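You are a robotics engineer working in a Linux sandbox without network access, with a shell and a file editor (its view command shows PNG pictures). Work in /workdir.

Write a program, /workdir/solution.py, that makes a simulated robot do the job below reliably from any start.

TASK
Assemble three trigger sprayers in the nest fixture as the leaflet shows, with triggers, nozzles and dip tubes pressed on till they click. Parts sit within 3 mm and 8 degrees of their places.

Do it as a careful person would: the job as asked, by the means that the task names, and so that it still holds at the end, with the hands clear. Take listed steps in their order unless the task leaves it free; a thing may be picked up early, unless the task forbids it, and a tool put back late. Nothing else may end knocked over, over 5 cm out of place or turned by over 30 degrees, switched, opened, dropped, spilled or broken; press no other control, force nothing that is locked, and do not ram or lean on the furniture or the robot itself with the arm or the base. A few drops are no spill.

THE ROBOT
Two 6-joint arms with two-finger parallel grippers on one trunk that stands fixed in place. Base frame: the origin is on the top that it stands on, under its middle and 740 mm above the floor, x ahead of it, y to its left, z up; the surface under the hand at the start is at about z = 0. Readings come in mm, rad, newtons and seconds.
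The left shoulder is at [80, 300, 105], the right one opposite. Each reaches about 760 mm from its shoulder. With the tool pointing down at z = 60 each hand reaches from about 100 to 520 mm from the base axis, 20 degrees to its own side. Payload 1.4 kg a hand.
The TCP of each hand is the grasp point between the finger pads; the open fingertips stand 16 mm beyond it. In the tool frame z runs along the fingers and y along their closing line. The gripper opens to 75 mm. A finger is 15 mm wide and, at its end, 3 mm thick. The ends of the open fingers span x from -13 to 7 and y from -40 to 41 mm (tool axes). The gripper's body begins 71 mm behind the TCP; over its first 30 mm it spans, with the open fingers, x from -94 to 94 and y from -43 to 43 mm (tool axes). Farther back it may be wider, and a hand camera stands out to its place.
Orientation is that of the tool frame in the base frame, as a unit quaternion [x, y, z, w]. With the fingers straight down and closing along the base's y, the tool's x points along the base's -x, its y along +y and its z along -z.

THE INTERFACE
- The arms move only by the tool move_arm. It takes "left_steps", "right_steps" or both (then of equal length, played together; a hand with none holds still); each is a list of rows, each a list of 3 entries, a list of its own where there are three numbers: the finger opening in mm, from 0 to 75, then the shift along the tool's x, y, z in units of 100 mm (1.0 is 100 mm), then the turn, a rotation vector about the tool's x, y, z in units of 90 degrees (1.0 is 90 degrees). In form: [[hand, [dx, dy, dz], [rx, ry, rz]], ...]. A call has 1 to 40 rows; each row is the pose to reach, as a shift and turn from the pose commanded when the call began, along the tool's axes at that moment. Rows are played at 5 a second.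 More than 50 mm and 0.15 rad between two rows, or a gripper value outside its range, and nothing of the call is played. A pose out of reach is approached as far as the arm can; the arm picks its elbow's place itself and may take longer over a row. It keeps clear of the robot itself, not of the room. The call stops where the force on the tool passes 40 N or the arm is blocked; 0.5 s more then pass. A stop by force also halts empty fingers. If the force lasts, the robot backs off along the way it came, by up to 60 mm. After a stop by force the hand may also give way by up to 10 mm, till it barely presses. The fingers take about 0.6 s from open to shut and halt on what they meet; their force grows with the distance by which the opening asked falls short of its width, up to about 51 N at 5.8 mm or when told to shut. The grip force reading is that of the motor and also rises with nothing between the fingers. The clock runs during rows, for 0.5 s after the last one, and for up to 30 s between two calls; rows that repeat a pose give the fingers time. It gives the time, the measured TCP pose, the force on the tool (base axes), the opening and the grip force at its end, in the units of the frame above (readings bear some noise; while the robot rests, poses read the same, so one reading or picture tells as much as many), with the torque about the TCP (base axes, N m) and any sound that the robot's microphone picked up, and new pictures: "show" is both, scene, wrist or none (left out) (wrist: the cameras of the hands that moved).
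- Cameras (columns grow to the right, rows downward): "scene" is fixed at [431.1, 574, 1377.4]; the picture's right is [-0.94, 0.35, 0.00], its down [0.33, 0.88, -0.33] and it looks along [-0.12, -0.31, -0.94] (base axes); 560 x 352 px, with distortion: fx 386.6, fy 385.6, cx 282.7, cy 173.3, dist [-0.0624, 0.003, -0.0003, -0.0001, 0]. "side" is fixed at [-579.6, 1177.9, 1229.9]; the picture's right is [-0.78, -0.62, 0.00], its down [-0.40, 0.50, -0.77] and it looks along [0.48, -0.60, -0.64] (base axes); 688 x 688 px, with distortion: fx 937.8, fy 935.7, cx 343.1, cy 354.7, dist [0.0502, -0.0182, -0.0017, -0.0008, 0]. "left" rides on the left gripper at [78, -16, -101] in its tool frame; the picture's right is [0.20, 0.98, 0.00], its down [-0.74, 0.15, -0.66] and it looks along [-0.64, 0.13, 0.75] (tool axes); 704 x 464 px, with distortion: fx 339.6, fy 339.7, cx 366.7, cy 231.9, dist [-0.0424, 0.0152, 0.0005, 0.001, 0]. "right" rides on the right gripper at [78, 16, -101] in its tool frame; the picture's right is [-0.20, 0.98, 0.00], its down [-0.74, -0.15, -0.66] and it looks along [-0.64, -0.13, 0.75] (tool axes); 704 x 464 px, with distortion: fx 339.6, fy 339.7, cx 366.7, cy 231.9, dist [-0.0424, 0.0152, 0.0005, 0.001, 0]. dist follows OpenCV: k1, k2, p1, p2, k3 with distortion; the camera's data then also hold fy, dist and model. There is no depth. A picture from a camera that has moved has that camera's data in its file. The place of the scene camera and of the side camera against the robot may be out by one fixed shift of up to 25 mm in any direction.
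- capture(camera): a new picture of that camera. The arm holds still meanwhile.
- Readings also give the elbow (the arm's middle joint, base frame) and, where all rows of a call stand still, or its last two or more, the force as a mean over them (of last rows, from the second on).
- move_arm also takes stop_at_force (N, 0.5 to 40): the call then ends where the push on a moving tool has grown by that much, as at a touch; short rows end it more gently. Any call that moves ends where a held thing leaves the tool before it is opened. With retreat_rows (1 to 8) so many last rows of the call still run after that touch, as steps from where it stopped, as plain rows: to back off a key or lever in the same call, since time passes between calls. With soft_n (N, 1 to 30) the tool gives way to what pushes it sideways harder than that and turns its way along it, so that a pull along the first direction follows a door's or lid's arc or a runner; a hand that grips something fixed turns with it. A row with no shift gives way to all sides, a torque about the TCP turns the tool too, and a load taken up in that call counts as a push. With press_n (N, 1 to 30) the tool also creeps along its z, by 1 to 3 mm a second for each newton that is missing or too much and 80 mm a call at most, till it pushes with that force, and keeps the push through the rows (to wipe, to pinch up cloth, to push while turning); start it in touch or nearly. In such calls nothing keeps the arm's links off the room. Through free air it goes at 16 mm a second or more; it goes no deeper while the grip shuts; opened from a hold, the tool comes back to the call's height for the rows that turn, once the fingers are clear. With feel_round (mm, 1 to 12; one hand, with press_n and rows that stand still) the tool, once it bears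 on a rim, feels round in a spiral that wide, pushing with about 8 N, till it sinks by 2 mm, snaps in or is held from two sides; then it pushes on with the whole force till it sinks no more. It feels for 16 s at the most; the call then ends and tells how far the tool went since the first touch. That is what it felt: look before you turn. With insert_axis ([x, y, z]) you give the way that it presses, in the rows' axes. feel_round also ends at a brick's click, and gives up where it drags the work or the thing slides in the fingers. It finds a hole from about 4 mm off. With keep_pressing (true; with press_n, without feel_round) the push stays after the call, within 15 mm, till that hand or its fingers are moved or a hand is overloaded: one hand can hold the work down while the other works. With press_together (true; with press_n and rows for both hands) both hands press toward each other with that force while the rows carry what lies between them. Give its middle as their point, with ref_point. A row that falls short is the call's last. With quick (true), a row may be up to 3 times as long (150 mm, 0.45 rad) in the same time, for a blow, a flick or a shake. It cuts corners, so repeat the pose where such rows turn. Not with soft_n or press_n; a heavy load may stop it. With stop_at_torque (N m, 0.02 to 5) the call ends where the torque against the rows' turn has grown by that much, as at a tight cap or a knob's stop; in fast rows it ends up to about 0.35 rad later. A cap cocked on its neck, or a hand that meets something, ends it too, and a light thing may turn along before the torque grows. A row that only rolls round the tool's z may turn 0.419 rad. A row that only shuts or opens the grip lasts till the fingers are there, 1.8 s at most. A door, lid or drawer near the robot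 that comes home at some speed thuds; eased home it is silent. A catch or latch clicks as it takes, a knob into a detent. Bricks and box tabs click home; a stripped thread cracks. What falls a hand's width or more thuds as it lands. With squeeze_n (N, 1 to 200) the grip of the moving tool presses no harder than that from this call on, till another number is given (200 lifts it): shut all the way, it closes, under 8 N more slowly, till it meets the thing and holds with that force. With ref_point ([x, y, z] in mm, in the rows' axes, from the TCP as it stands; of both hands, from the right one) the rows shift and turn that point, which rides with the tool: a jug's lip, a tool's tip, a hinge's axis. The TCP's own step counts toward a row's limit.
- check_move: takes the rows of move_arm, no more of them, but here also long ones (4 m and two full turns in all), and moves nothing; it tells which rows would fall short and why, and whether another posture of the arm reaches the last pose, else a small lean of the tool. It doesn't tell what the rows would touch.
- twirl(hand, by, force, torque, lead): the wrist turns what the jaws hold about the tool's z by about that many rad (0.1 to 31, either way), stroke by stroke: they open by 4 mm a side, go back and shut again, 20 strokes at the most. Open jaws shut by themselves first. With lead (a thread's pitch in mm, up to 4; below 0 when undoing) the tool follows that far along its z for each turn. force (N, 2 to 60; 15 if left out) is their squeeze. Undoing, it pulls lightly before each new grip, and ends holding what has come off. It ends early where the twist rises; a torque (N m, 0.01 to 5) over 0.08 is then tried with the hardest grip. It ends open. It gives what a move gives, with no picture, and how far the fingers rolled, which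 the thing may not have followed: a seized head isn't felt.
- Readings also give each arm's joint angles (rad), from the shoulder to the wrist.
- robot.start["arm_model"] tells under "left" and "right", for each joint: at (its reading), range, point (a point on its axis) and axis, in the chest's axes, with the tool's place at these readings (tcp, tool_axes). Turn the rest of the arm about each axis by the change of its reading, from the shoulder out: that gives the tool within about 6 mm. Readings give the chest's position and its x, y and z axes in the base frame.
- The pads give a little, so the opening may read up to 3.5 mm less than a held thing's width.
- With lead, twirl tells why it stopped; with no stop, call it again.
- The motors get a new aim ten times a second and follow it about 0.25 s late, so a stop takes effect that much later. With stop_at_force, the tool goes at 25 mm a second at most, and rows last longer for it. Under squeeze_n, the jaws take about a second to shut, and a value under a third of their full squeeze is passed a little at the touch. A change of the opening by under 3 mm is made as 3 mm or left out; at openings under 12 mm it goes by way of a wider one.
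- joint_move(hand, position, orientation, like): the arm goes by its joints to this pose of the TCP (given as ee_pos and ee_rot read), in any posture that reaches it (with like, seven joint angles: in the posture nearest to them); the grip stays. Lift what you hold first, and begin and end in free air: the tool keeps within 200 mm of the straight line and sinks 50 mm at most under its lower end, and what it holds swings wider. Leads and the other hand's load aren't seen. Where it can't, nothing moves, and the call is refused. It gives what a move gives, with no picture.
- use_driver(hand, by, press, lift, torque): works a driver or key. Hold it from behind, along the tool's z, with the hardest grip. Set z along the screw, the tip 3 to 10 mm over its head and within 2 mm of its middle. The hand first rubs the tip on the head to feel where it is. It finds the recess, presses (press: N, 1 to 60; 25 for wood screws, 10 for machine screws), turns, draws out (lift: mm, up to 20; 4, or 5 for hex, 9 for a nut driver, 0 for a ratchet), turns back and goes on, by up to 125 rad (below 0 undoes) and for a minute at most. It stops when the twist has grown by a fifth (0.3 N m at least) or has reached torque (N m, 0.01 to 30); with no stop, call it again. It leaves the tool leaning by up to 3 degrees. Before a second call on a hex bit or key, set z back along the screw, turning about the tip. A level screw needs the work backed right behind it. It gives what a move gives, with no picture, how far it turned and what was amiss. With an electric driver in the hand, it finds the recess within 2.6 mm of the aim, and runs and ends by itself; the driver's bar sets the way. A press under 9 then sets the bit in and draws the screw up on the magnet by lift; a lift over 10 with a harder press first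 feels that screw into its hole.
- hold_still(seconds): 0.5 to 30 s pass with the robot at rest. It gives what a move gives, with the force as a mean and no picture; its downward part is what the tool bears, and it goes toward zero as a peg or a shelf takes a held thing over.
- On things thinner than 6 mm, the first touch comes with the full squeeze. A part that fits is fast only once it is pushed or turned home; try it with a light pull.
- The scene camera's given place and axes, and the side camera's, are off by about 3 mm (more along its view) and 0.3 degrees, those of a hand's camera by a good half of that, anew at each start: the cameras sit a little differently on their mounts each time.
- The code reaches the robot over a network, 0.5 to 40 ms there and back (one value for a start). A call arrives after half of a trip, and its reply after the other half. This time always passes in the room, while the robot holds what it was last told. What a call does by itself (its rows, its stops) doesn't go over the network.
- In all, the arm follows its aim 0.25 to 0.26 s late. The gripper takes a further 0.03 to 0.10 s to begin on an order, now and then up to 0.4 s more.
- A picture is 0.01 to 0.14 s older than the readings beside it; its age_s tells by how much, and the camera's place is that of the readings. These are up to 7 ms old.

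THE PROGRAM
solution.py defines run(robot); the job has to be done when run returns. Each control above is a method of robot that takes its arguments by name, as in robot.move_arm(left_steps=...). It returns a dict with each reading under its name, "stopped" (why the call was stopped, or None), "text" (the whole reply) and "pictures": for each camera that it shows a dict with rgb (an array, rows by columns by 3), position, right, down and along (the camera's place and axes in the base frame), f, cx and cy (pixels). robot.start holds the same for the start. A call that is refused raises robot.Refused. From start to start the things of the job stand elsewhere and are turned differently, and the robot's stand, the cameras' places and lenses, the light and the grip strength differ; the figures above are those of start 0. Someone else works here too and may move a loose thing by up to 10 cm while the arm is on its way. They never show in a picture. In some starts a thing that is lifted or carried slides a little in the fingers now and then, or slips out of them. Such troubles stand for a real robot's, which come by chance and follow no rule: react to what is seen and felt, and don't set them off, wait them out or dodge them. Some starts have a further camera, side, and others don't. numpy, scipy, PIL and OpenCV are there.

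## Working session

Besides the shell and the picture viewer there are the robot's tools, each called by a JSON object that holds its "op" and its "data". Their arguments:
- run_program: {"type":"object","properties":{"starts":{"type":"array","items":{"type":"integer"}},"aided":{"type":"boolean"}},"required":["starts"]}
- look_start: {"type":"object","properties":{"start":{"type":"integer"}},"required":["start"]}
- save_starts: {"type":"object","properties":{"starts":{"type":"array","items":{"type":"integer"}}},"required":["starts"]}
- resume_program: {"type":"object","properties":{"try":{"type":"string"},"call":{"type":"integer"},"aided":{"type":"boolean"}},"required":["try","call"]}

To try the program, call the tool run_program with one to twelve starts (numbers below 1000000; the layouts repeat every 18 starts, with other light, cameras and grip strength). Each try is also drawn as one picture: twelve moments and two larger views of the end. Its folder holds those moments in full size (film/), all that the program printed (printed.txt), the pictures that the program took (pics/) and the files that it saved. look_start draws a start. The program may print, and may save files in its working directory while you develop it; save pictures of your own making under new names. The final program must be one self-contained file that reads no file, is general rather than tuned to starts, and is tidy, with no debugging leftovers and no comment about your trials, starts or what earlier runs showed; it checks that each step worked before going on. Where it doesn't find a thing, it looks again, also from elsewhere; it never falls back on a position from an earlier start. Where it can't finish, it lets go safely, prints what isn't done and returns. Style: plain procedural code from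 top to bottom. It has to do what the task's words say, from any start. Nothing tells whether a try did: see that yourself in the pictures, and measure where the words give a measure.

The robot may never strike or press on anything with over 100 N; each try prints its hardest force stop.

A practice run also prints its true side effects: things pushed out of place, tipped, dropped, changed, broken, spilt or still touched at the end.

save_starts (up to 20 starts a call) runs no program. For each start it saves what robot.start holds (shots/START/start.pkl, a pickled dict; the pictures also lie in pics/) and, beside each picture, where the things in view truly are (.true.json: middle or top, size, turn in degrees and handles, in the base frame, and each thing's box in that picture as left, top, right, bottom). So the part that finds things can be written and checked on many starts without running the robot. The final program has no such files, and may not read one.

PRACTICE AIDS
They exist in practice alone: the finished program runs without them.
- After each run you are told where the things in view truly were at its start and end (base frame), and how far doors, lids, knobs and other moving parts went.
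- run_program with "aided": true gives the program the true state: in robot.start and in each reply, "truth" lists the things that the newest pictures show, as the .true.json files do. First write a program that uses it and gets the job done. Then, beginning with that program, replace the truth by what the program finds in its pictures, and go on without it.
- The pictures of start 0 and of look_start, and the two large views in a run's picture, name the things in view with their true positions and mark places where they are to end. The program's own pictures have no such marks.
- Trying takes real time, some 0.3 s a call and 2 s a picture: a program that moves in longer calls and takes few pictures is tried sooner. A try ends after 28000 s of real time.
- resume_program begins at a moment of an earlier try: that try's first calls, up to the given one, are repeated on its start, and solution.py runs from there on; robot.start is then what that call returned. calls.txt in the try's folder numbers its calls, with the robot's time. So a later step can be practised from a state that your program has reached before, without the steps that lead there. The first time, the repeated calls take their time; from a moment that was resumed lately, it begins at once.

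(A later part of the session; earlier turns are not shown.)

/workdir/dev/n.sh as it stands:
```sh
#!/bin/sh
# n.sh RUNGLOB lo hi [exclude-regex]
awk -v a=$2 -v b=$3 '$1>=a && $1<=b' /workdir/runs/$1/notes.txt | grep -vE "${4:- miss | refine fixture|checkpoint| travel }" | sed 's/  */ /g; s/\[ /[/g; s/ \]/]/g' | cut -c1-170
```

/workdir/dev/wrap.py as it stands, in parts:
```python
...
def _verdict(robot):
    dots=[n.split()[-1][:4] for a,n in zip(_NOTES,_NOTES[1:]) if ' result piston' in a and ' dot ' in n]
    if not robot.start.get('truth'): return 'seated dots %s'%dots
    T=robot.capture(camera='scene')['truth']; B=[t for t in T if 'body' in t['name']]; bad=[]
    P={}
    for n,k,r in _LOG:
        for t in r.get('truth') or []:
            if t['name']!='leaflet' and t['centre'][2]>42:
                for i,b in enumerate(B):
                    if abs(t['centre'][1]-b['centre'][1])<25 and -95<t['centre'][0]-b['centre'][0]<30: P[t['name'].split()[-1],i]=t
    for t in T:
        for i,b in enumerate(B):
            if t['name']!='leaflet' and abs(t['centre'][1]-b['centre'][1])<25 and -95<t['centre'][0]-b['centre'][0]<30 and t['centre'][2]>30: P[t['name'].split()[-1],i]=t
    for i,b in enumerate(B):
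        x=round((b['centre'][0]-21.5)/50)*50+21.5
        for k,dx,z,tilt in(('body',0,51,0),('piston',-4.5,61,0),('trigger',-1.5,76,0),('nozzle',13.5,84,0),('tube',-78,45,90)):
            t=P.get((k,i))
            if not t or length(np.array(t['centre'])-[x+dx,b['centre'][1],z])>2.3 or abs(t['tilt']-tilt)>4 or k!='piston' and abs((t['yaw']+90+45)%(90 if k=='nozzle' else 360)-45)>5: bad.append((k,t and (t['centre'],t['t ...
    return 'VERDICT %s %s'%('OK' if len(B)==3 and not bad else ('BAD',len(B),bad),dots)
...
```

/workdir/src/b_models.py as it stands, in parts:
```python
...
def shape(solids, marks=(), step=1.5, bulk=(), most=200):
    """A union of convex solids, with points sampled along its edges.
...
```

{"op": "run_program", "data": {"starts": [156,157,158,159,160,161,162,163], "aided": true}}

```text
start 156: the program ran to its end; ended at 1366 s after 793 calls; force stops 0; side effects: none; picture: runs/028_start156/film.png
truly, at the start (base frame, mm): sprayer body middle [348.0, 92.0, 35.0], turned 144.0 degrees; pump piston middle [272.0, -71.0, 10.0], turned -100.0 degrees; sprayer body middle [254.0, 153.0, 35.0], turned -48.0 degrees; pump piston middle [446.0, -218.0, 10.0], turned -151.0 degrees; sprayer body middle [291.0, 443.0, 35.0], turned 178.0 degrees; pump piston middle [527.0, -291.0, 10.0], turned 144.0 degrees; blue trigger middle [223.0, -252.0, 7.0], turned -13.0 degrees; blue nozzle middle [329.0, -68.0, 8.0], turned 137.0 degrees; dip tube middle [285.0, 334.0, 20.0], turned -90.0 degrees; blue trigger middle [172.0, 127.0, 7.0], turned -148.0 degrees; blue nozzle middle [260.0, 80.0, 8.0], turned -143.0 degrees; dip tube middle [285.0, 286.0, 20.0], turned -90.0 degrees; blue trigger middle [308.0, -360.0,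 7.0], turned -97.0 degrees; blue nozzle middle [289.0, 33.0, 8.0], turned -100.0 degrees; dip tube middle [285.0, 238.0, 20.0], turned -90.0 degrees; leaflet middle [618.0, 9.0, 133.0], turned -87.0 degrees
truly, at the end (base frame, mm): sprayer body middle [422.0, 50.0, 51.0], turned -90.0 degrees; pump piston middle [417.0, 136.0, 61.0], turned -30.0 degrees; sprayer body middle [422.0, 135.0, 51.0], turned -90.0 degrees; pump piston middle [417.0, 50.0, 61.0], turned -156.0 degrees; sprayer body middle [422.0, -35.0, 51.0], turned -90.0 degrees; pump piston middle [417.0, -35.0, 61.0], turned 142.0 degrees; blue trigger middle [420.0, -35.0, 76.0], turned -89.0 degrees; blue nozzle middle [435.0, -35.0, 84.0], turned 91.0 degrees; dip tube middle [344.0, 50.0, 45.0], turned -90.0 degrees; blue trigger middle [420.0, 135.0, 76.0], turned -90.0 degrees; blue nozzle middle [435.0, 135.0, 84.0], turned -90.0 degrees; dip tube middle [344.0, 135.0, 45.0], turned -90.0 degrees; blue trigger middle [420.0, 50.0, 76.0], turned -90.0 degrees; blue nozzle middle [435.0, 50.0, 84.0], turned -1.0 degrees; dip tube middle [344.0, -35.0, 45.0], turned -90.0 degrees
VERDICT OK ['0.49', '0.50', '0.50']
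calls 792 pics 171 cpu 131 DROPPED:269,287,574 FORGET:270,288,398,426,575 FAILED:451 RETRY:203,240 PUT ASIDE:465 MAKE ROOM:452 WEDGED:729 out of reach:448,451 STOP:397

start 157: the program ran to its end; ended at 1661 s after 751 calls; force stops 0; side effects: none; picture: runs/028_start157/film.png
truly, at the start (base frame, mm): sprayer body middle [312.0, 564.0, 35.0], turned -164.0 degrees; pump piston middle [343.0, 64.0, 10.0], turned -75.0 degrees; sprayer body middle [213.0, 151.0, 35.0], turned 13.0 degrees; pump piston middle [484.0, -48.0, 10.0], turned 55.0 degrees; sprayer body middle [561.0, 390.0, 35.0], turned 19.0 degrees; pump piston middle [102.0, -41.0, 10.0], turned -107.0 degrees; blue trigger middle [329.0, -322.0, 7.0], turned -1.0 degrees; blue nozzle middle [236.0, 234.0, 8.0], turned -150.0 degrees; dip tube middle [285.0, 434.0, 20.0], turned -90.0 degrees; blue trigger middle [167.0, -68.0, 7.0], turned -52.0 degrees; blue nozzle middle [122.0, 71.0, 8.0], turned 1.0 degrees; dip tube middle [285.0, 386.0, 20.0], turned -90.0 degrees; blue trigger middle [296.0, 98.0, 7.0], turned -14.0 degrees; blue nozzle middle [509.0, -118.0, 8.0], turned 13.0 degrees; dip tube middle [285.0, 338.0, 20.0], turned -90.0 degrees; leaflet middle [631.0, 124.0, 133.0], turned -87.0 degrees
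truly, at the end (base frame, mm): sprayer body middle [129.0, 277.0, 15.0], turned -20.0 degrees; pump piston middle [417.0, 149.0, 61.0], turned -41.0 degrees; sprayer body middle [422.0, 65.0, 51.0], turned -90.0 degrees; pump piston middle [417.0, 65.0, 61.0], turned 75.0 degrees; sprayer body middle [422.0, 149.0, 51.0], turned -90.0 degrees; pump piston middle [102.0, -41.0, 10.0], turned -107.0 degrees; blue trigger middle [334.0, -219.0, 15.0], turned -6.0 degrees; blue nozzle middle [435.0, 65.0, 84.0], turned 179.0 degrees; dip tube middle [285.0, 434.0, 20.0], turned -90.0 degrees; blue trigger middle [420.0, 65.0, 76.0], turned -90.0 degrees; blue nozzle middle [435.0, 149.0, 84.0], turned 89.0 degrees; dip tube middle [344.0, 65.0, 45.0], turned -90.0 degrees; blue trigger middle [420.0, 150.0, 76.0], turned -91.0 degrees; blue nozzle middle [509.0, -118.0, 8.0], turned 13.0 degrees; dip tube middle [344.0, 149.0, 45.0], turned -90.0 degrees
Not done: the sprayer in nest 3 lacks its body, piston, trigger, nozzle, tube.
VERDICT ('BAD', 3, [('body', None), ('piston', None), ('trigger', None), ('nozzle', None), ('tube', None)]) ['0.56', '0.54']
calls 750 pics 220 cpu 274 DROPPED:89,145,455,642 FORGET:90,146,456,643 SLID:241 PUT ASIDE:199 MAKE ROOM:188 out of reach:284,378

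start 158: the program ran to its end; ended at 1703 s after 917 calls; force stops 0; side effects: none; picture: runs/028_start158/film.png
truly, at the start (base frame, mm): sprayer body middle [285.0, 450.0, 35.0], turned -56.0 degrees; pump piston middle [183.0, -238.0, 10.0], turned -73.0 degrees; sprayer body middle [471.0, 539.0, 35.0], turned 89.0 degrees; pump piston middle [275.0, -335.0, 10.0], turned 172.0 degrees; sprayer body middle [269.0, 557.0, 35.0], turned 40.0 degrees; pump piston middle [326.0, -52.0, 10.0], turned -120.0 degrees; blue trigger middle [274.0, 180.0, 7.0], turned -128.0 degrees; blue nozzle middle [110.0, -145.0, 8.0], turned -158.0 degrees; dip tube middle [285.0, 384.0, 20.0], turned -90.0 degrees; blue trigger middle [238.0, 90.0, 7.0], turned -179.0 degrees; blue nozzle middle [335.0, 114.0, 8.0], turned 126.0 degrees; dip tube middle [285.0, 336.0, 20.0], turned -90.0 degrees; blue trigger middle [318.0, 50.0, 7.0], turned 175.0 degrees; blue nozzle middle [151.0, 96.0, 8.0], turned -119.0 degrees; dip tube middle [285.0, 288.0, 20.0], turned -90.0 degrees; leaflet middle [630.0, 96.0, 133.0], turned -96.0 degrees
truly, at the end (base frame, mm): sprayer body middle [422.0, 185.0, 51.0], turned -90.0 degrees; pump piston middle [417.0, 100.0, 61.0], turned -144.0 degrees; sprayer body middle [422.0, 15.0, 51.0], turned -90.0 degrees; pump piston middle [417.0, 16.0, 61.0], turned -173.0 degrees; sprayer body middle [422.0, 100.0, 51.0], turned -90.0 degrees; pump piston middle [417.0, 185.0, 61.0], turned -45.0 degrees; blue trigger middle [420.0, 185.0, 76.0], turned -90.0 degrees; blue nozzle middle [435.0, 100.0, 84.0], turned -1.0 degrees; dip tube middle [344.0, 185.0, 45.0], turned -90.0 degrees; blue trigger middle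 [420.0, 100.0, 76.0], turned -91.0 degrees; blue nozzle middle [435.0, 15.0, 84.0], turned 91.0 degrees; dip tube middle [344.0, 100.0, 45.0], turned -88.0 degrees; blue trigger middle [420.0, 15.0, 76.0], turned -90.0 degrees; blue nozzle middle [435.0, 185.0, 84.0], turned -91.0 degrees; dip tube middle [344.0, 15.0, 45.0], turned -90.0 degrees
VERDICT OK ['0.51', '0.55', '0.50']
calls 916 pics 217 cpu 231 DROPPED:123,326,731,802 FORGET:124,200,221,243,327,399,419,732,803 PUT ASIDE:148,169,189,213,235,256,448 MAKE ROOM:130,135,156,177,197,200,223,245,399,416,436

start 159: the program ran to its end; ended at 1902 s after 965 calls; force stops 0; side effects: none; picture: runs/028_start159/film.png
truly, at the start (base frame, mm): sprayer body middle [461.0, 463.0, 35.0], turned 153.0 degrees; pump piston middle [121.0, 91.0, 10.0], turned -18.0 degrees; sprayer body middle [188.0, 196.0, 35.0], turned -177.0 degrees; pump piston middle [225.0, 22.0, 10.0], turned 72.0 degrees; sprayer body middle [262.0, 476.0, 39.0], turned 72.0 degrees; pump piston middle [196.0, -8.0, 10.0], turned 83.0 degrees; blue trigger middle [428.0, -309.0, 7.0], turned 116.0 degrees; blue nozzle middle [59.0, -74.0, 8.0], turned 129.0 degrees; dip tube middle [185.0, 384.0, 20.0], turned -90.0 degrees; blue trigger middle [332.0, -123.0, 7.0], turned -162.0 degrees; blue nozzle middle [332.0, -58.0, 8.0], turned 35.0 degrees; dip tube middle [185.0, 336.0, 20.0], turned -90.0 degrees; blue trigger middle [242.0, 216.0, 7.0], turned 169.0 degrees; blue nozzle middle [-21.0, -127.0, 8.0], turned 134.0 degrees; dip tube middle [185.0, 288.0, 20.0], turned -90.0 degrees; leaflet middle [498.0, -10.0, 133.0], turned -99.0 degrees
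truly, at the end (base frame, mm): sprayer body middle [322.0, 15.0, 51.0], turned -90.0 degrees; pump piston middle [317.0, 14.0, 61.0], turned -134.0 degrees; sprayer body middle [322.0, 184.0, 51.0], turned -90.0 degrees; pump piston middle [318.0, 184.0, 61.0], turned 120.0 degrees; sprayer body middle [322.0, 100.0, 51.0], turned -90.0 degrees; pump piston middle [318.0, 100.0, 61.0], turned 150.0 degrees; blue trigger middle [320.0, 184.0, 76.0], turned -90.0 degrees; blue nozzle middle [335.0, 100.0, 84.0], turned 89.0 degrees; dip tube middle [244.0, 184.0, 45.0], turned -90.0 degrees; blue trigger middle [320.0, 15.0, 76.0], turned -91.0 degrees; blue nozzle middle [335.0, 184.0, 84.0], turned 90.0 degrees; dip tube middle [244.0, 15.0, 45.0], turned -90.0 degrees; blue trigger middle [320.0, 100.0, 76.0], turned -90.0 degrees; blue nozzle middle [335.0, 15.0, 84.0], turned 179.0 degrees; dip tube middle [244.0, 100.0, 45.0], turned -90.0 degrees
VERDICT OK ['0.54', '0.53', '0.55']
calls 964 pics 230 cpu 282 DROPPED:297,320,382,444 FORGET:298,321,383,445,477,577 FAILED:455,461 PUT ASIDE:652 MAKE ROOM:639 FLIPPED:369,410 out of reach:458,461 STOP:456,476,576

start 160: the program ran to its end; ended at 2236 s after 1052 calls; force stops 0; side effects: none; picture: runs/028_start160/film.png
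truly, at the start (base frame, mm): sprayer body middle [593.0, 563.0, 35.0], turned 168.0 degrees; pump piston middle [346.0, 247.0, 10.0], turned 63.0 degrees; sprayer body middle [140.0, 479.0, 35.0], turned 20.0 degrees; pump piston middle [563.0, 22.0, 10.0], turned 118.0 degrees; sprayer body middle [280.0, 184.0, 35.0], turned -21.0 degrees; pump piston middle [157.0, -38.0, 10.0], turned 161.0 degrees; blue trigger middle [299.0, -209.0, 6.0], turned 68.0 degrees; blue nozzle middle [180.0, -2.0, 8.0], turned 31.0 degrees; dip tube middle [285.0, 484.0, 20.0], turned -90.0 degrees; blue trigger middle [384.0, -287.0, 7.0], turned -61.0 degrees; blue nozzle middle [500.0, -71.0, 8.0], turned 176.0 degrees; dip tube middle [285.0, 436.0, 20.0], turned -90.0 degrees; blue trigger middle [101.0, -159.0, 7.0], turned -2.0 degrees; dip tube middle [285.0, 388.0, 20.0], turned -90.0 degrees; leaflet middle [608.0, 265.0, 133.0], turned -90.0 degrees
truly, at the end (base frame, mm): sprayer body middle [422.0, 199.0, 51.0], turned -90.0 degrees; pump piston middle [417.0, 285.0, 61.0], turned 72.0 degrees; sprayer body middle [422.0, 115.0, 51.0], turned -90.0 degrees; pump piston middle [417.0, 200.0, 61.0], turned 167.0 degrees; sprayer body middle [422.0, 285.0, 51.0], turned -90.0 degrees; pump piston middle [417.0, 115.0, 61.0], turned 101.0 degrees; blue trigger middle [420.0, 115.0, 76.0], turned -90.0 degrees; blue nozzle middle [435.0, 285.0, 84.0], turned 90.0 degrees; dip tube middle [344.0, 115.0, 45.0], turned -90.0 degrees; blue trigger middle [420.0, 285.0, 76.0], turned -90.0 degrees; blue nozzle middle [435.0, 115.0, 84.0], turned 179.0 degrees; dip tube middle [344.0, 200.0, 45.0], turned -90.0 degrees; blue trigger middle [420.0, 200.0, 76.0], turned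 -91.0 degrees; blue nozzle middle [435.0, 199.0, 84.0], turned -1.0 degrees; dip tube middle [344.0, 285.0, 45.0], turned -90.0 degrees
VERDICT OK ['0.50', '0.52', '0.50']
calls 1051 pics 275 cpu 437 DROPPED:61,164,369,384 FORGET:62,165,370,385,482,715,741 RETRY:926 PUT ASIDE:383,398 MAKE ROOM:372,387 WEDGED:925 out of reach:195

start 161: the program ran to its end; ended at 1329 s after 807 calls; force stops 0; side effects: none; picture: runs/028_start161/film.png
truly, at the start (base frame, mm): sprayer body middle [311.0, 224.0, 35.0], turned -70.0 degrees; pump piston middle [387.0, -206.0, 18.0], turned 34.0 degrees; sprayer body middle [333.0, 597.0, 32.0], turned 93.0 degrees; pump piston middle [148.0, -207.0, 10.0], turned 174.0 degrees; sprayer body middle [507.0, 477.0, 35.0], turned -9.0 degrees; pump piston middle [240.0, 189.0, 10.0], turned -114.0 degrees; blue trigger middle [184.0, -16.0, 7.0], turned -94.0 degrees; blue nozzle middle [408.0, -26.0, 16.0], turned -151.0 degrees; dip tube middle [285.0, 434.0, 20.0], turned -90.0 degrees; blue trigger middle [148.0, -129.0, 7.0], turned 31.0 degrees; blue nozzle middle [322.0, 9.0, 8.0], turned -74.0 degrees; dip tube middle [285.0, 386.0, 20.0], turned -90.0 degrees; blue trigger middle [196.0, 152.0, 7.0], turned 46.0 degrees; blue nozzle middle [287.0, -217.0, 16.0], turned 13.0 degrees; dip tube middle [285.0, 338.0, 20.0], turned -90.0 degrees; leaflet middle [617.0, 155.0, 133.0], turned -81.0 degrees
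truly, at the end (base frame, mm): sprayer body middle [422.0, 66.0, 51.0], turned -90.0 degrees; pump piston middle [417.0, 66.0, 61.0], turned 28.0 degrees; sprayer body middle [422.0, 149.0, 51.0], turned -90.0 degrees; pump piston middle [417.0, 150.0, 61.0], turned -1.0 degrees; sprayer body middle [422.0, 235.0, 51.0], turned -90.0 degrees; pump piston middle [417.0, 235.0, 61.0], turned -123.0 degrees; blue trigger middle [420.0, 66.0, 76.0], turned -90.0 degrees; blue nozzle middle [435.0, 235.0, 84.0], turned -91.0 degrees; dip tube middle [344.0, 66.0, 45.0], turned -90.0 degrees; blue trigger middle [420.0, 235.0, 76.0], turned -91.0 degrees; blue nozzle middle [435.0, 149.0, 84.0], turned 0.0 degrees; dip tube middle [344.0, 149.0, 45.0], turned -90.0 degrees; blue trigger middle [420.0, 149.0, 76.0], turned -90.0 degrees; blue nozzle middle [435.0, 66.0, 84.0], turned 1.0 degrees; dip tube middle [344.0, 235.0, 45.0], turned -90.0 degrees
VERDICT OK ['0.51', '0.50', '0.64']
calls 806 pics 176 cpu 126 DROPPED:61,128,215,382 FORGET:62,129,216,383 RETRY:288

start 162: the program ran to its end; ended at 967 s after 604 calls; force stops 0; side effects: none; picture: runs/028_start162/film.png
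truly, at the start (base frame, mm): sprayer body middle [438.0, 565.0, 35.0], turned 78.0 degrees; pump piston middle [153.0, 13.0, 10.0], turned 55.0 degrees; sprayer body middle [196.0, 475.0, 32.0], turned -29.0 degrees; pump piston middle [197.0, -158.0, 10.0], turned 154.0 degrees; sprayer body middle [521.0, 382.0, 35.0], turned -60.0 degrees; pump piston middle [208.0, -277.0, 10.0], turned 22.0 degrees; blue trigger middle [309.0, -120.0, 15.0], turned -128.0 degrees; blue nozzle middle [313.0, -41.0, 8.0], turned -167.0 degrees; dip tube middle [285.0, 384.0, 20.0], turned -90.0 degrees; blue trigger middle [167.0, -233.0, 7.0], turned 168.0 degrees; blue nozzle middle [271.0, 90.0, 8.0], turned 3.0 degrees; dip tube middle [285.0, 336.0, 20.0], turned -90.0 degrees; blue trigger middle [144.0, -36.0, 7.0], turned -158.0 degrees; blue nozzle middle [335.0, 102.0, 8.0], turned 151.0 degrees; dip tube middle [285.0, 288.0, 20.0], turned -90.0 degrees; leaflet middle [611.0, 116.0, 133.0], turned -94.0 degrees
truly, at the end (base frame, mm): sprayer body middle [421.0, 15.0, 51.0], turned -90.0 degrees; pump piston middle [417.0, 185.0, 61.0], turned 119.0 degrees; sprayer body middle [422.0, 100.0, 51.0], turned -90.0 degrees; pump piston middle [417.0, 15.0, 61.0], turned 69.0 degrees; sprayer body middle [422.0, 185.0, 51.0], turned -90.0 degrees; pump piston middle [417.0, 99.0, 61.0], turned -31.0 degrees; blue trigger middle [420.0, 100.0, 76.0], turned -90.0 degrees; blue nozzle middle [454.0, 133.0, 24.0], turned 83.0 degrees; dip tube middle [285.0, 384.0, 20.0], turned -90.0 degrees; blue trigger middle [420.0, 185.0, 76.0], turned -90.0 degrees; blue nozzle middle [435.0, 185.0, 84.0], turned 90.0 degrees; dip tube middle [344.0, 99.0, 45.0], turned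 105.0 degrees; blue trigger middle [420.0, 15.0, 76.0], turned -90.0 degrees; blue nozzle middle [435.0, 100.0, 84.0], turned 180.0 degrees; dip tube middle [344.0, 185.0, 45.0], turned -90.0 degrees
Not done: the sprayer in nest 1 lacks its nozzle, tube.
VERDICT ('BAD', 3, [('nozzle', None), ('tube', None), ('tube', ([344.0, 99.0, 45.0], 91, 105.0))]) ['0.51', '0.54', '0.55']
calls 603 pics 138 cpu 93 DROPPED:271,411,564 FORGET:127,272,412,473,475,477,565 RETRY:205,241 MAKE ROOM:473,475,477,479

start 163: the program ran to its end; ended at 1415 s after 681 calls; force stops 0; side effects: none; picture: runs/028_start163/film.png
truly, at the start (base frame, mm): sprayer body middle [273.0, 480.0, 35.0], turned -16.0 degrees; pump piston middle [235.0, -32.0, 10.0], turned -114.0 degrees; sprayer body middle [505.0, 516.0, 35.0], turned 115.0 degrees; pump piston middle [419.0, -214.0, 10.0], turned 39.0 degrees; sprayer body middle [155.0, 186.0, 35.0], turned -59.0 degrees; pump piston middle [257.0, -120.0, 18.0], turned 148.0 degrees; blue trigger middle [168.0, -134.0, 7.0], turned 100.0 degrees; blue nozzle middle [284.0, 188.0, 8.0], turned 105.0 degrees; dip tube middle [235.0, 384.0, 20.0], turned -90.0 degrees; blue trigger middle [252.0, 21.0, 7.0], turned 135.0 degrees; dip tube middle [235.0, 336.0, 20.0], turned -90.0 degrees; blue trigger middle [469.0, -235.0, 7.0], turned 152.0 degrees; blue nozzle middle [143.0, 39.0, 8.0], turned -115.0 degrees; dip tube middle [235.0, 288.0, 20.0], turned -90.0 degrees; leaflet middle [564.0, 56.0, 133.0], turned -99.0 degrees
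truly, at the end (base frame, mm): sprayer body middle [372.0, 185.0, 51.0], turned -91.0 degrees; pump piston middle [368.0, 185.0, 61.0], turned -61.0 degrees; sprayer body middle [372.0, 15.0, 51.0], turned -90.0 degrees; pump piston middle [361.0, -23.0, 21.0], turned 54.0 degrees; sprayer body middle [371.0, 100.0, 51.0], turned -90.0 degrees; pump piston middle [367.0, 15.0, 61.0], turned 112.0 degrees; blue trigger middle [370.0, 185.0, 76.0], turned -91.0 degrees; blue nozzle middle [385.0, 185.0, 84.0], turned 179.0 degrees; dip tube middle [294.0, 15.0, 45.0], turned -90.0 degrees; blue trigger middle [370.0, 15.0, 76.0], turned -90.0 degrees; blue nozzle middle [127.0, -260.0, 8.0], turned 70.0 degrees; dip tube middle [169.0, 142.0, 4.0], turned -136.0 degrees; blue trigger middle [469.0, -235.0, 7.0], turned 152.0 degrees; blue nozzle middle [385.0, 15.0, 84.0], turned -179.0 degrees; dip tube middle [294.0, 186.0, 45.0], turned 93.0 degrees
Not done: the sprayer in nest 2 lacks its piston, trigger, nozzle, tube.
VERDICT ('BAD', 3, [('tube', ([294.0, 186.0, 45.0], 91, 93.0)), ('piston', None), ('trigger', None), ('nozzle', None), ('tube', None)]) ['0.51', '0.51']
calls 680 pics 184 cpu 287 DROPPED:208,455,592 FORGET:136,209,246,283,300,318,357,381,456,593 PUT ASIDE:275,347 MAKE ROOM:262,262,283,300,334,334,381,385
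```

```bash
cd /workdir && sed -i "s/k!='piston' and abs/k not in('piston','tube') and abs/" dev/wrap.py; X=" miss | refine | travel |checkpoint| in | press | ease | held |candidate.* (-0|0\.[0-2])[0-9.]*$"; dev/n.sh 028_start157 143 300 "$X" | head -70; echo; dev/n.sh 028_start162 405 482 "$X"
```

```text
145 DROPPED body [437.5 270.3 125.4]
146 FORGET body [435.7 260.8 0.] 1.00
150 candidate body [528. 380. 22.] 1 0.62
188 MAKE ROOM body [512.6 409.6 14.4] 3.54
188 PLAN body [512.6 409.6 14.4] left 3.54 False
190 belief 0.58
197 grip body [1.1 -0.8 0.1 0.2 0.2 -0.1] 62.40 63.00 [-0.4 0.1 0.6]
199 PUT ASIDE
207 PLAN body [201.5 97.1 14.5] right 32.26 True
210 belief 0.72
217 grip body [-0.6 -0.7 -0.3 0.1 -0.1 -0.] 62.40 63.00 [0.2 -0. -0.1]
227 PLAN body [568.8 -323.9 0.] right 7.43 False
229 belief 0.56
237 grip body [0.4 0.2 0.5 -0.1 0. -0.] 27.20 27.00 [-2.6 0.4 -0.1]
241 SLID
250 FED body (0, 0) 0.87 [1.6 5. 2.2]
255 body 0.56 0.60 0.48
284 REPLY None ['right hand out of reach, approached as far as the arm can: row 27 (row 27: the arm would meet the other arm; short by 19.0 mm and 0.0 rad)']

408 grip nozzle [0.9 -0.8 0.5 -0. 0. -0.1] 16.40 17 [-0. 0.1 0.]
411 DROPPED nozzle [432.9 180.6 119.1]
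412 FORGET nozzle [434.5 181.4 0.] 1.00
416 candidate nozzle [447. 131. 24.] 2 0.66
416 PLAN nozzle [271. 88.6 0.2] left 2.38 False
418 belief 0.74
426 grip nozzle [0.6 -0.5 0.5 0.1 0.1 -0.1] 16.40 17 [1.2 -1.3 1.1]
437 FED nozzle (0, 0) 1.83 [2.5 -1.2 2.3]
439 REPLY None ['heard: snap']
445 body 0.66 0.69 0.38
445 result nozzle 0.75 [-0.1 0.3 0.4 -0.2 -0. -0.4]
445 PLAN nozzle [334.6 101.2 0.1] left 2.65 False
447 belief 0.81
455 grip nozzle [0.7 -0.1 0. 0.1 0.1 -0.1] 16.40 17 [0. 0.3 -0.1]
466 FED nozzle (0, 0) 1.42 [0.6 0.1 2.7]
467 REPLY None ['heard: snap']
473 body 0.78 0.76 0.36
473 result nozzle 0.70 [-0.1 0.4 0.1 0.5 0.3 0.3]
473 MAKE ROOM nozzle [453.2 131.1 16.] inf
473 PLAN nozzle [453.2 131.1 16.] left inf False
473 FORGET nozzle [453.2 131.1 0.] 0.66
475 candidate nozzle [447. 131. 24.] 1 0.70
475 MAKE ROOM nozzle [453.4 131.7 16.] inf
475 PLAN nozzle [453.4 131.7 16.] left inf False
475 FORGET nozzle [453.4 131.7 0.] 0.70
477 candidate nozzle [447. 131. 24.] 1 0.68
477 MAKE ROOM nozzle [453.4 131.8 16.] inf
477 PLAN nozzle [453.4 131.8 16.] left inf False
477 FORGET nozzle [453.4 131.8 0.] 0.68
479 candidate nozzle [447. 134. 24.] 1 0.67
479 MAKE ROOM nozzle [453.3 131.8 16.] inf
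479 PLAN nozzle [453.3 131.8 16.] left inf False
479 PLAN tube [338.5 286.5 20.3] left 22.97 True
481 belief 0.72
```

```bash
cd /workdir && X=" miss | refine | travel |checkpoint| in | press | ease | held |candidate.* (-0|0\.[0-2])[0-9.]*$"; dev/n.sh 028_start163 205 390 "$X" | head -120
```

```text
205 grip piston [0.2 -0.5 0.5 0. -0. -0.] 8.00 9.60 [-0.7 -0.2 3.3]
208 DROPPED piston [359.6 16.4 108.9]
209 FORGET piston [365.5 15.6 0.] 1.00
211 candidate piston [366. -28. 25.] 1 0.34
211 candidate piston [354. -19. 25.] 1 0.36
211 candidate piston [408. 86. 63.] 1 0.33
213 candidate piston [357. -22. 25.] 2 0.46
215 candidate piston [369. -31. 25.] 3 0.49
217 candidate piston [357. -19. 25.] 3 0.46
217 candidate piston [369. -28. 25.] 3 0.47
217 PLAN piston [257.2 -119.5 8.5] right 2.03 False
219 belief 0.73
219 dot 0.76 0.4826348
227 grip piston [0.4 0.3 -0.1 -0. 0. -0.1] 8.00 9.60 [1. 1.4 0.2]
239 FED piston (0, 0) 2.69 [-2.4 -2.7 2.8]
244 body 0.67 0.67 0.21
244 result piston 0.55 [-0. -0.2 0. 0.4 -0. 0.1]
244 dot 0.58 0.5174898
244 PLAN piston [352.8 -15.5 20.9] right 53.95 True
246 belief 0.27
246 FORGET piston [360.7 -21.6 0.] 0.47
248 candidate piston [363. -25. 25.] 2 0.30
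248 candidate piston [348. -22. 25.] 2 0.30
250 candidate piston [360. -25. 25.] 3 0.34
252 candidate piston [357. -19. 25.] 3 0.34
254 candidate piston [357. -19. 25.] 3 0.35
256 candidate piston [357. -19. 25.] 3 0.31
256 candidate piston [369. -28. 25.] 3 0.32
256 candidate piston [489. 233. 9.] 3 0.31
256 candidate piston [492. 254. 9.] 3 0.32
258 candidate piston [360. -25. 25.] 3 0.30
258 candidate piston [453. -19. 9.] 3 0.42
260 candidate piston [540. 305. 9.] 2 0.47
260 candidate piston [552. 314. 9.] 1 0.34
262 candidate piston [357. -19. 25.] 3 0.31
262 candidate piston [369. -28. 25.] 3 0.32
262 candidate piston [453. -19. 9.] 3 0.42
262 MAKE ROOM piston [456.2 -29.5 16.9] inf
262 MAKE ROOM nozzle [284.3 189.1 0.2] 0.27
262 PLAN nozzle [284.3 189.1 0.2] left 0.27 False
265 belief 0.74
273 grip nozzle [0.1 0.4 -0.3 -0.1 -0. 0.] 16.60 17 [0.4 -0.7 0.1]
275 PUT ASIDE
283 MAKE ROOM piston [456.2 -29.5 16.9] inf
283 PLAN piston [456.2 -29.5 16.9] left inf False
283 FORGET piston [459.3 -20. 0.] 0.42
291 candidate piston [360. -25. 25.] 3 0.32
298 candidate piston [597. -193. 9.] 1 0.36
298 candidate piston [615. -199. 9.] 1 0.37
298 candidate piston [660. -214. 9.] 1 0.38
298 candidate piston [630. -205. 9.] 1 0.38
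300 candidate piston [360. -25. 25.] 3 0.33
300 candidate piston [597. -193. 9.] 1 0.36
300 candidate piston [615. -199. 9.] 1 0.37
300 candidate piston [660. -214. 9.] 1 0.38
300 candidate piston [630. -205. 9.] 1 0.38
300 MAKE ROOM piston [624.4 -198.1 4.9] inf
300 PLAN piston [624.4 -198.1 4.9] left inf False
300 FORGET piston [633.8 -201.4 0.] 0.38
304 candidate piston [363. -25. 25.] 2 0.34
304 candidate piston [510. 293. 9.] 1 0.40
306 candidate piston [360. -28. 25.] 2 0.42
308 candidate piston [360. -25. 25.] 3 0.42
312 candidate piston [366. -25. 25.] 3 0.41
316 candidate piston [357. -19. 25.] 3 0.38
316 candidate piston [369. -28. 25.] 3 0.37
316 PLAN piston [368.3 -28.6 21.] right 56.14 True
318 belief 0.15
318 FORGET piston [360.2 -22.6 0.] 0.38
334 candidate piston [273. 329. 15.] 3 0.41
334 candidate piston [351. -16. 25.] 3 0.30
334 MAKE ROOM piston [283.1 336.5 10.9] inf
334 MAKE ROOM tube [288.6 336.2 20.3] 3.52
334 PLAN tube [288.6 336.2 20.3] left 3.52 False
337 belief 0.69
345 grip tube [-0.2 0.4 -0. -0.1 -0. -0.1] 10.60 11.80 [-0.1 0. 0.1]
347 PUT ASIDE
355 PLAN piston [283.1 336.5 10.9] left 47.76 True
357 belief -0.63
357 FORGET piston [273.1 336.3 0.] 0.41
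361 candidate piston [363. -25. 25.] 2 0.33
365 candidate piston [363. -25. 25.] 2 0.33
365 candidate piston [348. -16. 25.] 2 0.30
375 candidate piston [360. -22. 25.] 3 0.31
375 candidate piston [33. 56. 9.] 1 0.47
381 candidate piston [360. -22. 25.] 3 0.33
381 candidate piston [33. 56. 9.] 1 0.47
381 MAKE ROOM piston [30.5 55.4 4.9] inf
381 PLAN piston [30.5 55.4 4.9] left inf False
381 FORGET piston [34.1 46.1 0.] 0.47
385 candidate piston [360. 83. 39.] 2 0.60
385 MAKE ROOM piston [362.5 85. 33.5] inf
385 PLAN piston [362.5 85. 33.5] left inf False
385 PLAN trigger [148.9 -136.5 4.6] left 13.27 False
387 belief 0.63
```

```bash
cd /workdir && X=" miss | refine | travel |checkpoint| in | press | ease | held "; dev/n.sh 028_start157 86 143 "$X" | head -30; export OMP_NUM_THREADS=1; sed -n 1,40p dev/ov.py; python3 dev/ov.py 028_start163 "246 -246 318 -318" 4 330 piston
```

```text
86 grip body [-0.1 -0.4 0.2 0.1 -0.1 -0.] 27.20 27.00 [-1.7 -1. -0.1]
89 DROPPED body [428.7 236.6 83.7]
90 FORGET body [420.1 236.4 0.] 1.00
96 candidate body [141. 263. 22.] 2 0.00
98 candidate body [141. 263. 22.] 2 0.00
106 candidate body [141. 263. 22.] 2 0.00
108 candidate body [-42. 110. 22.] 1 -0.08
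108 candidate body [-42. 143. 22.] 1 -0.08
112 candidate body [141. 263. 22.] 3 0.00
114 candidate body [141. 263. 22.] 3 0.00
114 candidate body [-42. 104. 22.] 2 0.00
114 candidate body [-42. 137. 22.] 1 -0.08
123 candidate body [138. 263. 22.] 3 0.00
123 candidate body [123. 293. 22.] 3 0.00
123 candidate body [-42. 122. 22.] 1 -0.08
127 candidate body [-51. 122. 22.] 2 0.00
127 candidate body [144. 269. 22.] 3 0.00
127 candidate body [-51. -172. 22.] 2 0.00
127 candidate body [-51. 155. 22.] 2 0.00
127 candidate body [-57. 89. 22.] 3 0.00
132 candidate body [138. 263. 22.] 3 0.00
132 candidate body [-51. 122. 22.] 2 0.00
132 candidate body [-54. -58. 22.] 1 -0.08
132 candidate body [-54. -190. 22.] 3 0.00
132 candidate body [-51. 155. 22.] 2 0.00
132 candidate body [123. 293. 22.] 3 0.00
132 candidate body [-57. -91. 22.] 1 -0.08
132 candidate body [-57. -223. 22.] 2 0.00
132 candidate body [-21. -40. 60.] 1 -0.08
132 candidate body [-57. 89. 22.] 3 0.00
"""dev/ov.py RUN "calls" [cols] [size] [kinds|full] : overlays of fitted things -> view/a.png"""
import sys,pickle,glob,os,numpy as np,cv2
sys.path.insert(0,'dev'); from vw import mont
run=glob.glob('runs/'+sys.argv[1])[0]; calls=eval('['+sys.argv[2]+']'); cols=int(sys.argv[3]) if len(sys.argv)>3 else 3
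size=int(sys.argv[4]) if len(sys.argv)>4 else 420; mode=sys.argv[5] if len(sys.argv)>5 else ''
n0,L,CK,IMS=pickle.load(open(run+'/log.pkl','rb'))
caps=[i+1+n0 for i,(n,k,r) in enumerate(L) if r.get('pictures')]
files=sorted(f for f in glob.glob(run+'/pics/*.png') if not os.path.basename(f).startswith('000') and 'scene' not in f)
files.sort(key=lambda f:int(os.path.basename(f).split('_')[0])); files=files[-len(caps):]
ims=[]
for c in calls:
    plain=c<0; c=abs(c); c=max(x for x in caps if x<=c)
    rgb=cv2.imread(files[caps.index(c)])[:,:,::-1]; U=[m for m in IMS if m[0]==c]
    sel=[m[2] for m in U if (m[1] in mode if mode else m[1]!='fixture') and len(m[2])]
    if mode=='tip': A=np.array([[290,170],[440,310]])
    else: A=np.vstack(sel) if sel else np.array([[20,20],[684,400]])
    lo,hi=A.min(0)-20,A.max(0)+20; s=size/(hi-lo).max()
    im=cv2.warpAffine(rgb,np.array([[-s,0,s*hi[0]],[0,-s,s*hi[1]]]),tuple(((hi-lo)*s).astype(int).tolist()),flags=cv2.INTER_CUBIC)
    im=((im/255.)**.7*255).astype(np.uint8)
    for k,m in enumerate([] if plain else U):
        for x,y in (hi-m[2])*s: cv2.circle(im,(int(x*16),int(y*16)),8,[(255,0,0),(0,255,0),(255,255,0),(255,0,255)][k%4],-1,cv2.LINE_AA,4)
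    ims.append(im)
if os.path.exists('view/a.png'): os.remove('view/a.png')
mont(ims,cols,'view/a.png',calls)Traceback (most recent call last):
  File "/workdir/dev/ov.py", line 4, in <module>
    run=glob.glob('runs/'+sys.argv[1])[0]; calls=eval('['+sys.argv[2]+']'); cols=int(sys.argv[3]) if len(sys.argv)>3 else 3
                                                 ~~~~^^^^^^^^^^^^^^^^^^^^^
  File "<string>", line 1
    [246 -246 318 -318]
     ^^^^^^^^^^^^^^^^^
SyntaxError: invalid syntax. Perhaps you forgot a comma?
```

View /workdir/view/a.png

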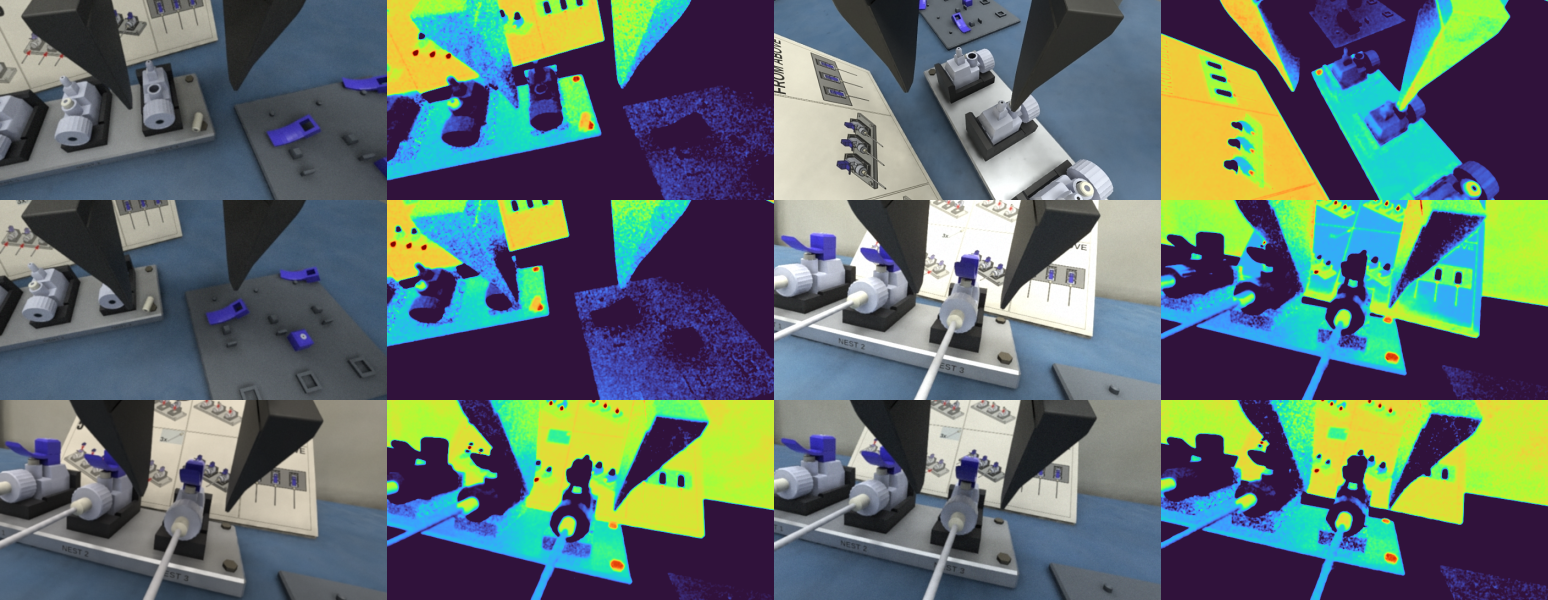

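```bash
cd /workdir && export OMP_NUM_THREADS=1; python3 dev/ov.py 028_start163 "246,-246,318,-318" 4 330 piston; cp view/a.png view/b.png;  python3 dev/ov.py 028_start157 "96,98,106" 3 480 full; python3 -c "
import cv2,numpy as np
a,b=cv2.imread('view/a.png'),cv2.imread('view/b.png'); w=max(a.shape[1],b.shape[1])
cv2.imwrite('view/a.png',np.vstack([np.pad(x,((0,0),(0,w-x.shape[1]),(0,0))) for x in (b,a)]))"
```

```text
(no output)
```

View /workdir/view/a.png

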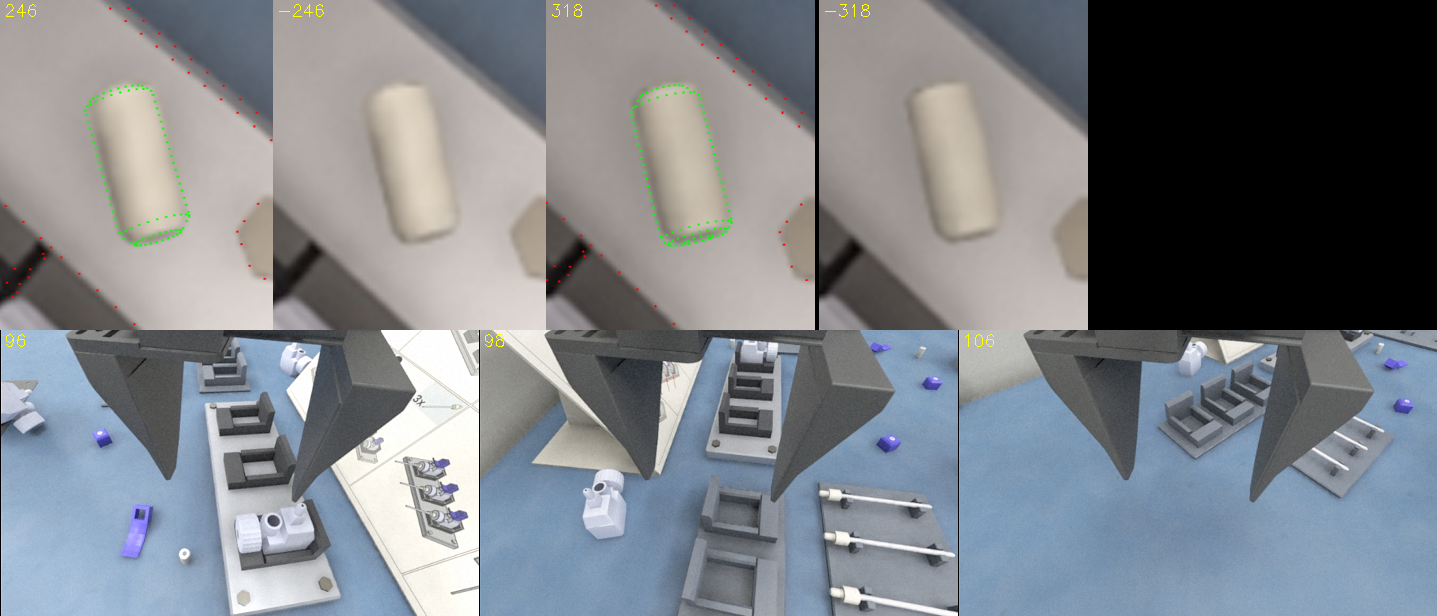

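```bash
cd /workdir && sed -n 1,118p src/d_see.py; sed -n 143,218p src/d_see.py; grep -n "def edge_share" -A12 src/d_see.py
```

```text
# ---------------------------------------------------------------- pictures

BLUR = 0.25                     # pixels by which a whole outline may seem to swell or shrink


def new_thing(kind, pose, mm=10.0, rad=0.2):
    """A thing's pose is fitted about its home, to which it is held as firmly as told."""
    return Record(kind=kind, shape=SHAPES[kind], pose=pose, home=pose, nest=None, level=False,
                  cleared=False, firm=np.diag(spread(mm, rad) ** -2.0), by_colour="finger" not in kind)


def fingers_at(tool, width):
    return [new_thing(kind, tool @ shift(y=side * width / 2), 1e-3, 1e-5)
            for kind, side in (("finger+", 1), ("finger-", -1))]


def camera_pose(raw):
    T = shift(*raw["position"])
    T[:3, :3] = Rotation.from_matrix(
        np.transpose([raw["right"], raw["down"], raw["along"]])).as_matrix()
    return T


def colour_maps(rgb, clear):
    """How much each pixel looks like each material, judged against the table's blue."""
    logs = np.log(cv2.GaussianBlur(rgb.astype(np.float32), (0, 0), 1.1) + 8)
    samples = logs[clear][::7]
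    hue = 2 * samples[:, 0] - 1.4 * samples[:, 1] - 0.6 * samples[:, 2]
    table = samples[hue < np.percentile(hue, 3) + 0.16]
    red, green, blue = np.moveaxis(logs - np.median(table, 0), 2, 0)
    warm, tint = red - blue, (red + blue) / 2 - green

    def ramp(values, low, high):
        return np.clip((values - low) / (high - low), 0, 1)

    solid = ramp(warm + 2.5 * tint, 0.08, 0.28)
    pale = ramp(tint, 0.02, 0.045) * ramp(green - warm, -0.7, -0.5)
    cream = ramp(warm - 3 * tint, 0.34, 0.44) * ramp(green, -0.8, -0.5)
    light = solid * ramp(tint, 0.2, 0.12) * np.max([pale, cream, ramp(green, 0.15, 0.35)], 0)
    maps = {"solid": solid, "violet": ramp(tint, 0.12, 0.36), "light": light,
            "yellow": ramp((red + green) / 2 - blue, -0.2, 0.8)}
    return {name: (255 * values).astype(np.uint8) for name, values in maps.items()}


def new_view(arm, raw):
    smooth = cv2.GaussianBlur(raw["rgb"].astype(np.float32), (0, 0), 0.7)
    gx = cv2.Scharr(smooth, cv2.CV_32F, 1, 0).astype(np.int16)
    gy = cv2.Scharr(smooth, cv2.CV_32F, 0, 1).astype(np.int16)
    view = Record(arm=arm, q=arm.q, width=arm.width, terms=error_terms(arm, arm.q, arm.way),
                  rgb=raw["rgb"], gx=gx, gy=gy, grain=max(np.median(length(gx[::4, ::4])), 12.0),
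                  size=np.array(raw["rgb"].shape[1::-1]), centre=np.array([raw["cx"], raw["cy"]]),
                  focal=np.array([raw["f"], raw.get("fy", raw["f"])]),
                  lens=np.array(raw.get("dist", np.zeros(5)), float))
    place_camera(view)
    view.clear = ~silhouette(view, own_fingers(view), 4)
    view.clear[int(CLEAR_ROWS * view.size[1]):] = False
    view.colours = colour_maps(view.rgb, view.clear)
    return view


def cameras_at(arm, views, errors):
    """Where the arm's model has the views' cameras, for each row of errors."""
    q = np.array([view.q + errors @ view.terms.T for view in views])
    return base_pose(arm, errors) @ tool_at(arm, q) @ arm.mount


def place_camera(view):
    arm = view.arm
    view.pose = view.home = hand_at(arm, view.q + view.terms @ arm.error) @ arm.mount
    J = jacobian(arm, view.q, view.home[:3, 3])
    view.firm = np.linalg.inv(J @ J.T * 0.0012 ** 2 + np.diag(spread(0.2, 0.0007) ** 2))


def project(view, points):
    """Pixels of points that are given in the camera's frame."""
    z = np.maximum(points[..., Z], 1.0)
    x, y = np.clip(points[..., X] / z, -1.6, 1.6), np.clip(points[..., Y] / z, -1.6, 1.6)
    k1, k2, p1, p2, k3 = view.lens
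    r = x * x + y * y
    gain = 1 + r * (k1 + r * (k2 + r * k3)) + 2 * (p1 * y + p2 * x)
    return np.stack([x * gain + p2 * r, y * gain + p1 * r], -1) * view.focal + view.centre


def pixels(view, points):
    return project(view, apply(inv(view.pose), points))


def rays(view, spots):
    K = np.diag([*view.focal, 1.0])
    K[:2, 2] = view.centre
    flat = cv2.undistortPoints(np.array(spots, float).reshape(-1, 1, 2), K, view.lens)[:, 0]
    return unit(np.column_stack([flat, np.ones(len(flat))]))


def value_at(image, spots):
    """The image's values at the given pixels; zero outside it."""
    u, v = np.rint(spots[..., 0]).astype(int), np.rint(spots[..., 1]).astype(int)
    inside = (u >= 0) & (u < image.shape[1]) & (v >= 0) & (v < image.shape[0])
    return image[v * inside, u * inside] * inside


def silhouette(view, things, grow=0):
    mask = np.zeros(view.size[::-1], np.uint8)
    for thing in things:
        for solid in thing.shape.solids:
            points = apply(inv(view.pose) @ thing.pose, solid)
            if len(points) <= 16:
                points = np.linspace(points, points[:, None], 9).reshape(-1, 3)
            points = points[np.abs(points[:, :2]).max(1) < 1.6 * points[:, Z]]
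            if len(points):
                outline = cv2.convexHull(np.rint(16 * project(view, points)).astype(np.int32))
                cv2.fillConvexPoly(mask, outline, 1, cv2.LINE_8, 4)
    return cv2.dilate(mask, None, iterations=grow) > 0


def own_fingers(view):
    return fingers_at(view.pose @ inv(view.arm.mount), view.width)


def visible_edges(view, thing, others):
    """Indices of the thing's edge samples that should show in the picture."""
    form = thing.shape
    a, b = facing(view, thing)
    index = np.flatnonzero((a * b < 0) | (form.sharp & (np.minimum(a, b) > 0.12)))
    spots = pixels(view, apply(thing.pose, form.points[index]))
    index = index[((spots > 3) & (spots < view.size * [1, CLEAR_ROWS] - 4)).all(1)]
    for other in [thing] + [o for o in others if o is not thing]:
        if len(index):
            points = apply(thing.pose, form.points[index])
            index = index[~hidden(other, view.pose[:3, 3], points, 0.15)]
    return index


def find_edges(view, thing, others, scope):
    """The picture's strongest edges within scope pixels of each visible edge sample.

    A wide search goes by the outline of the thing's colour alone, which is never ambiguous.
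    """
    form = thing.shape
    index = visible_edges(view, thing, others)
    wide = scope > 3.5 and thing.by_colour
    if wide and len(index):
        eye = view.pose[:3, 3]
        beside = apply(thing.pose, form.points[index] + 0.8 * (form.n1 + form.n2)[index])
        behind = beside + 300 * unit(beside - eye)
        alike = [o for o in [thing, *others] if o.kind in VIOLET or thing.kind not in VIOLET]
        index = index[~np.any([hidden(o, eye, behind, 0) for o in alike], 0)]
    if len(index) < 10:
        return None
    spots = pixels(view, apply(thing.pose, form.points[index]))
    ahead = pixels(view, apply(thing.pose, (form.points + form.along)[index])) - spots
    along = unit(ahead)
    across = along[:, ::-1] * [-1, 1]
    offsets = np.arange(-scope - 0.5, scope + 0.6, 0.5)
    probe = (spots[:, None] + offsets[:, None] * across[:, None]).astype(np.float32)
    beyond = pixels(view, apply(thing.pose, (form.points + form.n1 + form.n2)[index])) - spots
    side = np.sign((across * beyond).sum(1))
    if wide:
        outward = (across * side[:, None])[:, None]
        colour = view.colours["violet" if thing.kind in VIOLET else "solid"]
        power = sum(share * cv2.remap(colour, (probe + far * outward).astype(np.float32), None,
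                                      cv2.INTER_LINEAR, borderMode=cv2.BORDER_REPLICATE)
                    for far, share in ((-2, 1.0), (-0.7, 1.0), (0.7, -1.0), (2, -1.0), (4, -0.5)))
        power, skew, grain = np.maximum(power, 0), 0, 35
    else:
        gx, gy = (cv2.remap(g, probe, None, cv2.INTER_CUBIC) for g in (view.gx, view.gy))
        rise = gx * across[:, 0, None, None] + gy * across[:, 1, None, None]
        skew = length(gx * along[:, 0, None, None] + gy * along[:, 1, None, None])[:, 1:-1]
        power, grain = length(rise) * (rise.sum(2) * form.shade[index, None] >= 0), view.grain
    left, mid, right = power[:, :-2], power[:, 1:-1], power[:, 2:]
    peaks = np.where((mid >= left) & (mid > right) & (skew < 0.5 * mid), mid, 0)
    offsets = offsets[1:-1] + 0.25 * (left - right) / np.minimum(left - 2 * mid + right, -1e-6)
    best = np.argsort(-peaks, 1)[:, :3]
    peaks, offsets = np.take_along_axis(peaks, best, 1), np.take_along_axis(offsets, best, 1)
    peaks = peaks * (peaks > np.maximum(2.2 * grain, 0.3 * peaks[:, :1]))
    span = np.minimum(length(ahead) / 3, 1)
    return Record(view=view, thing=thing, index=index, spots=spots, across=across, span=span,
                  offsets=np.where(peaks > 0, offsets, 1e3),
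                  outline=side * (np.prod(facing(view, thing), 0)[index] < 0),
                  weights=span[:, None] * peaks ** 2 / (peaks ** 2 + (7 * grain) ** 2))


def edge_misses(found):
    """For each sample: pixels to the nearest edge, its weight, and the slope in space."""
    view = found.view
    points = apply(found.thing.pose, found.thing.shape.points[found.index])
    seen = apply(inv(view.pose), points)
    misses = ((project(view, seen) - found.spots) * found.across).sum(1)[:, None] - found.offsets
    pick = np.arange(len(points)), np.abs(misses).argmin(1)
    flat = found.across * view.focal / seen[:, Z:]
    slope = np.column_stack([flat, -(flat * seen[:, :2]).sum(1) / seen[:, Z]])
    return misses[pick], found.weights[pick], slope @ view.pose[:3, :3].T, points


291:def edge_share(views, thing, others=()):
292-    """The share of the thing's visible edges that the pictures bear out, and how many show."""
293-    hits = total = 0.0
294-    for found in all_edges(views, [thing], others, 1.5):
295-        hits += found.span @ (np.abs(found.offsets).min(1) < 0.9)
296-        total += found.span.sum()
297-    return hits / max(total, 1e-9), total
298-
299-
300-# ---------------------------------------------------------------- calibration
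301-
302-def fit_mount(arm, views):
303-    """Find how the camera sits on the hand from the outlines of its own fingers."""
```

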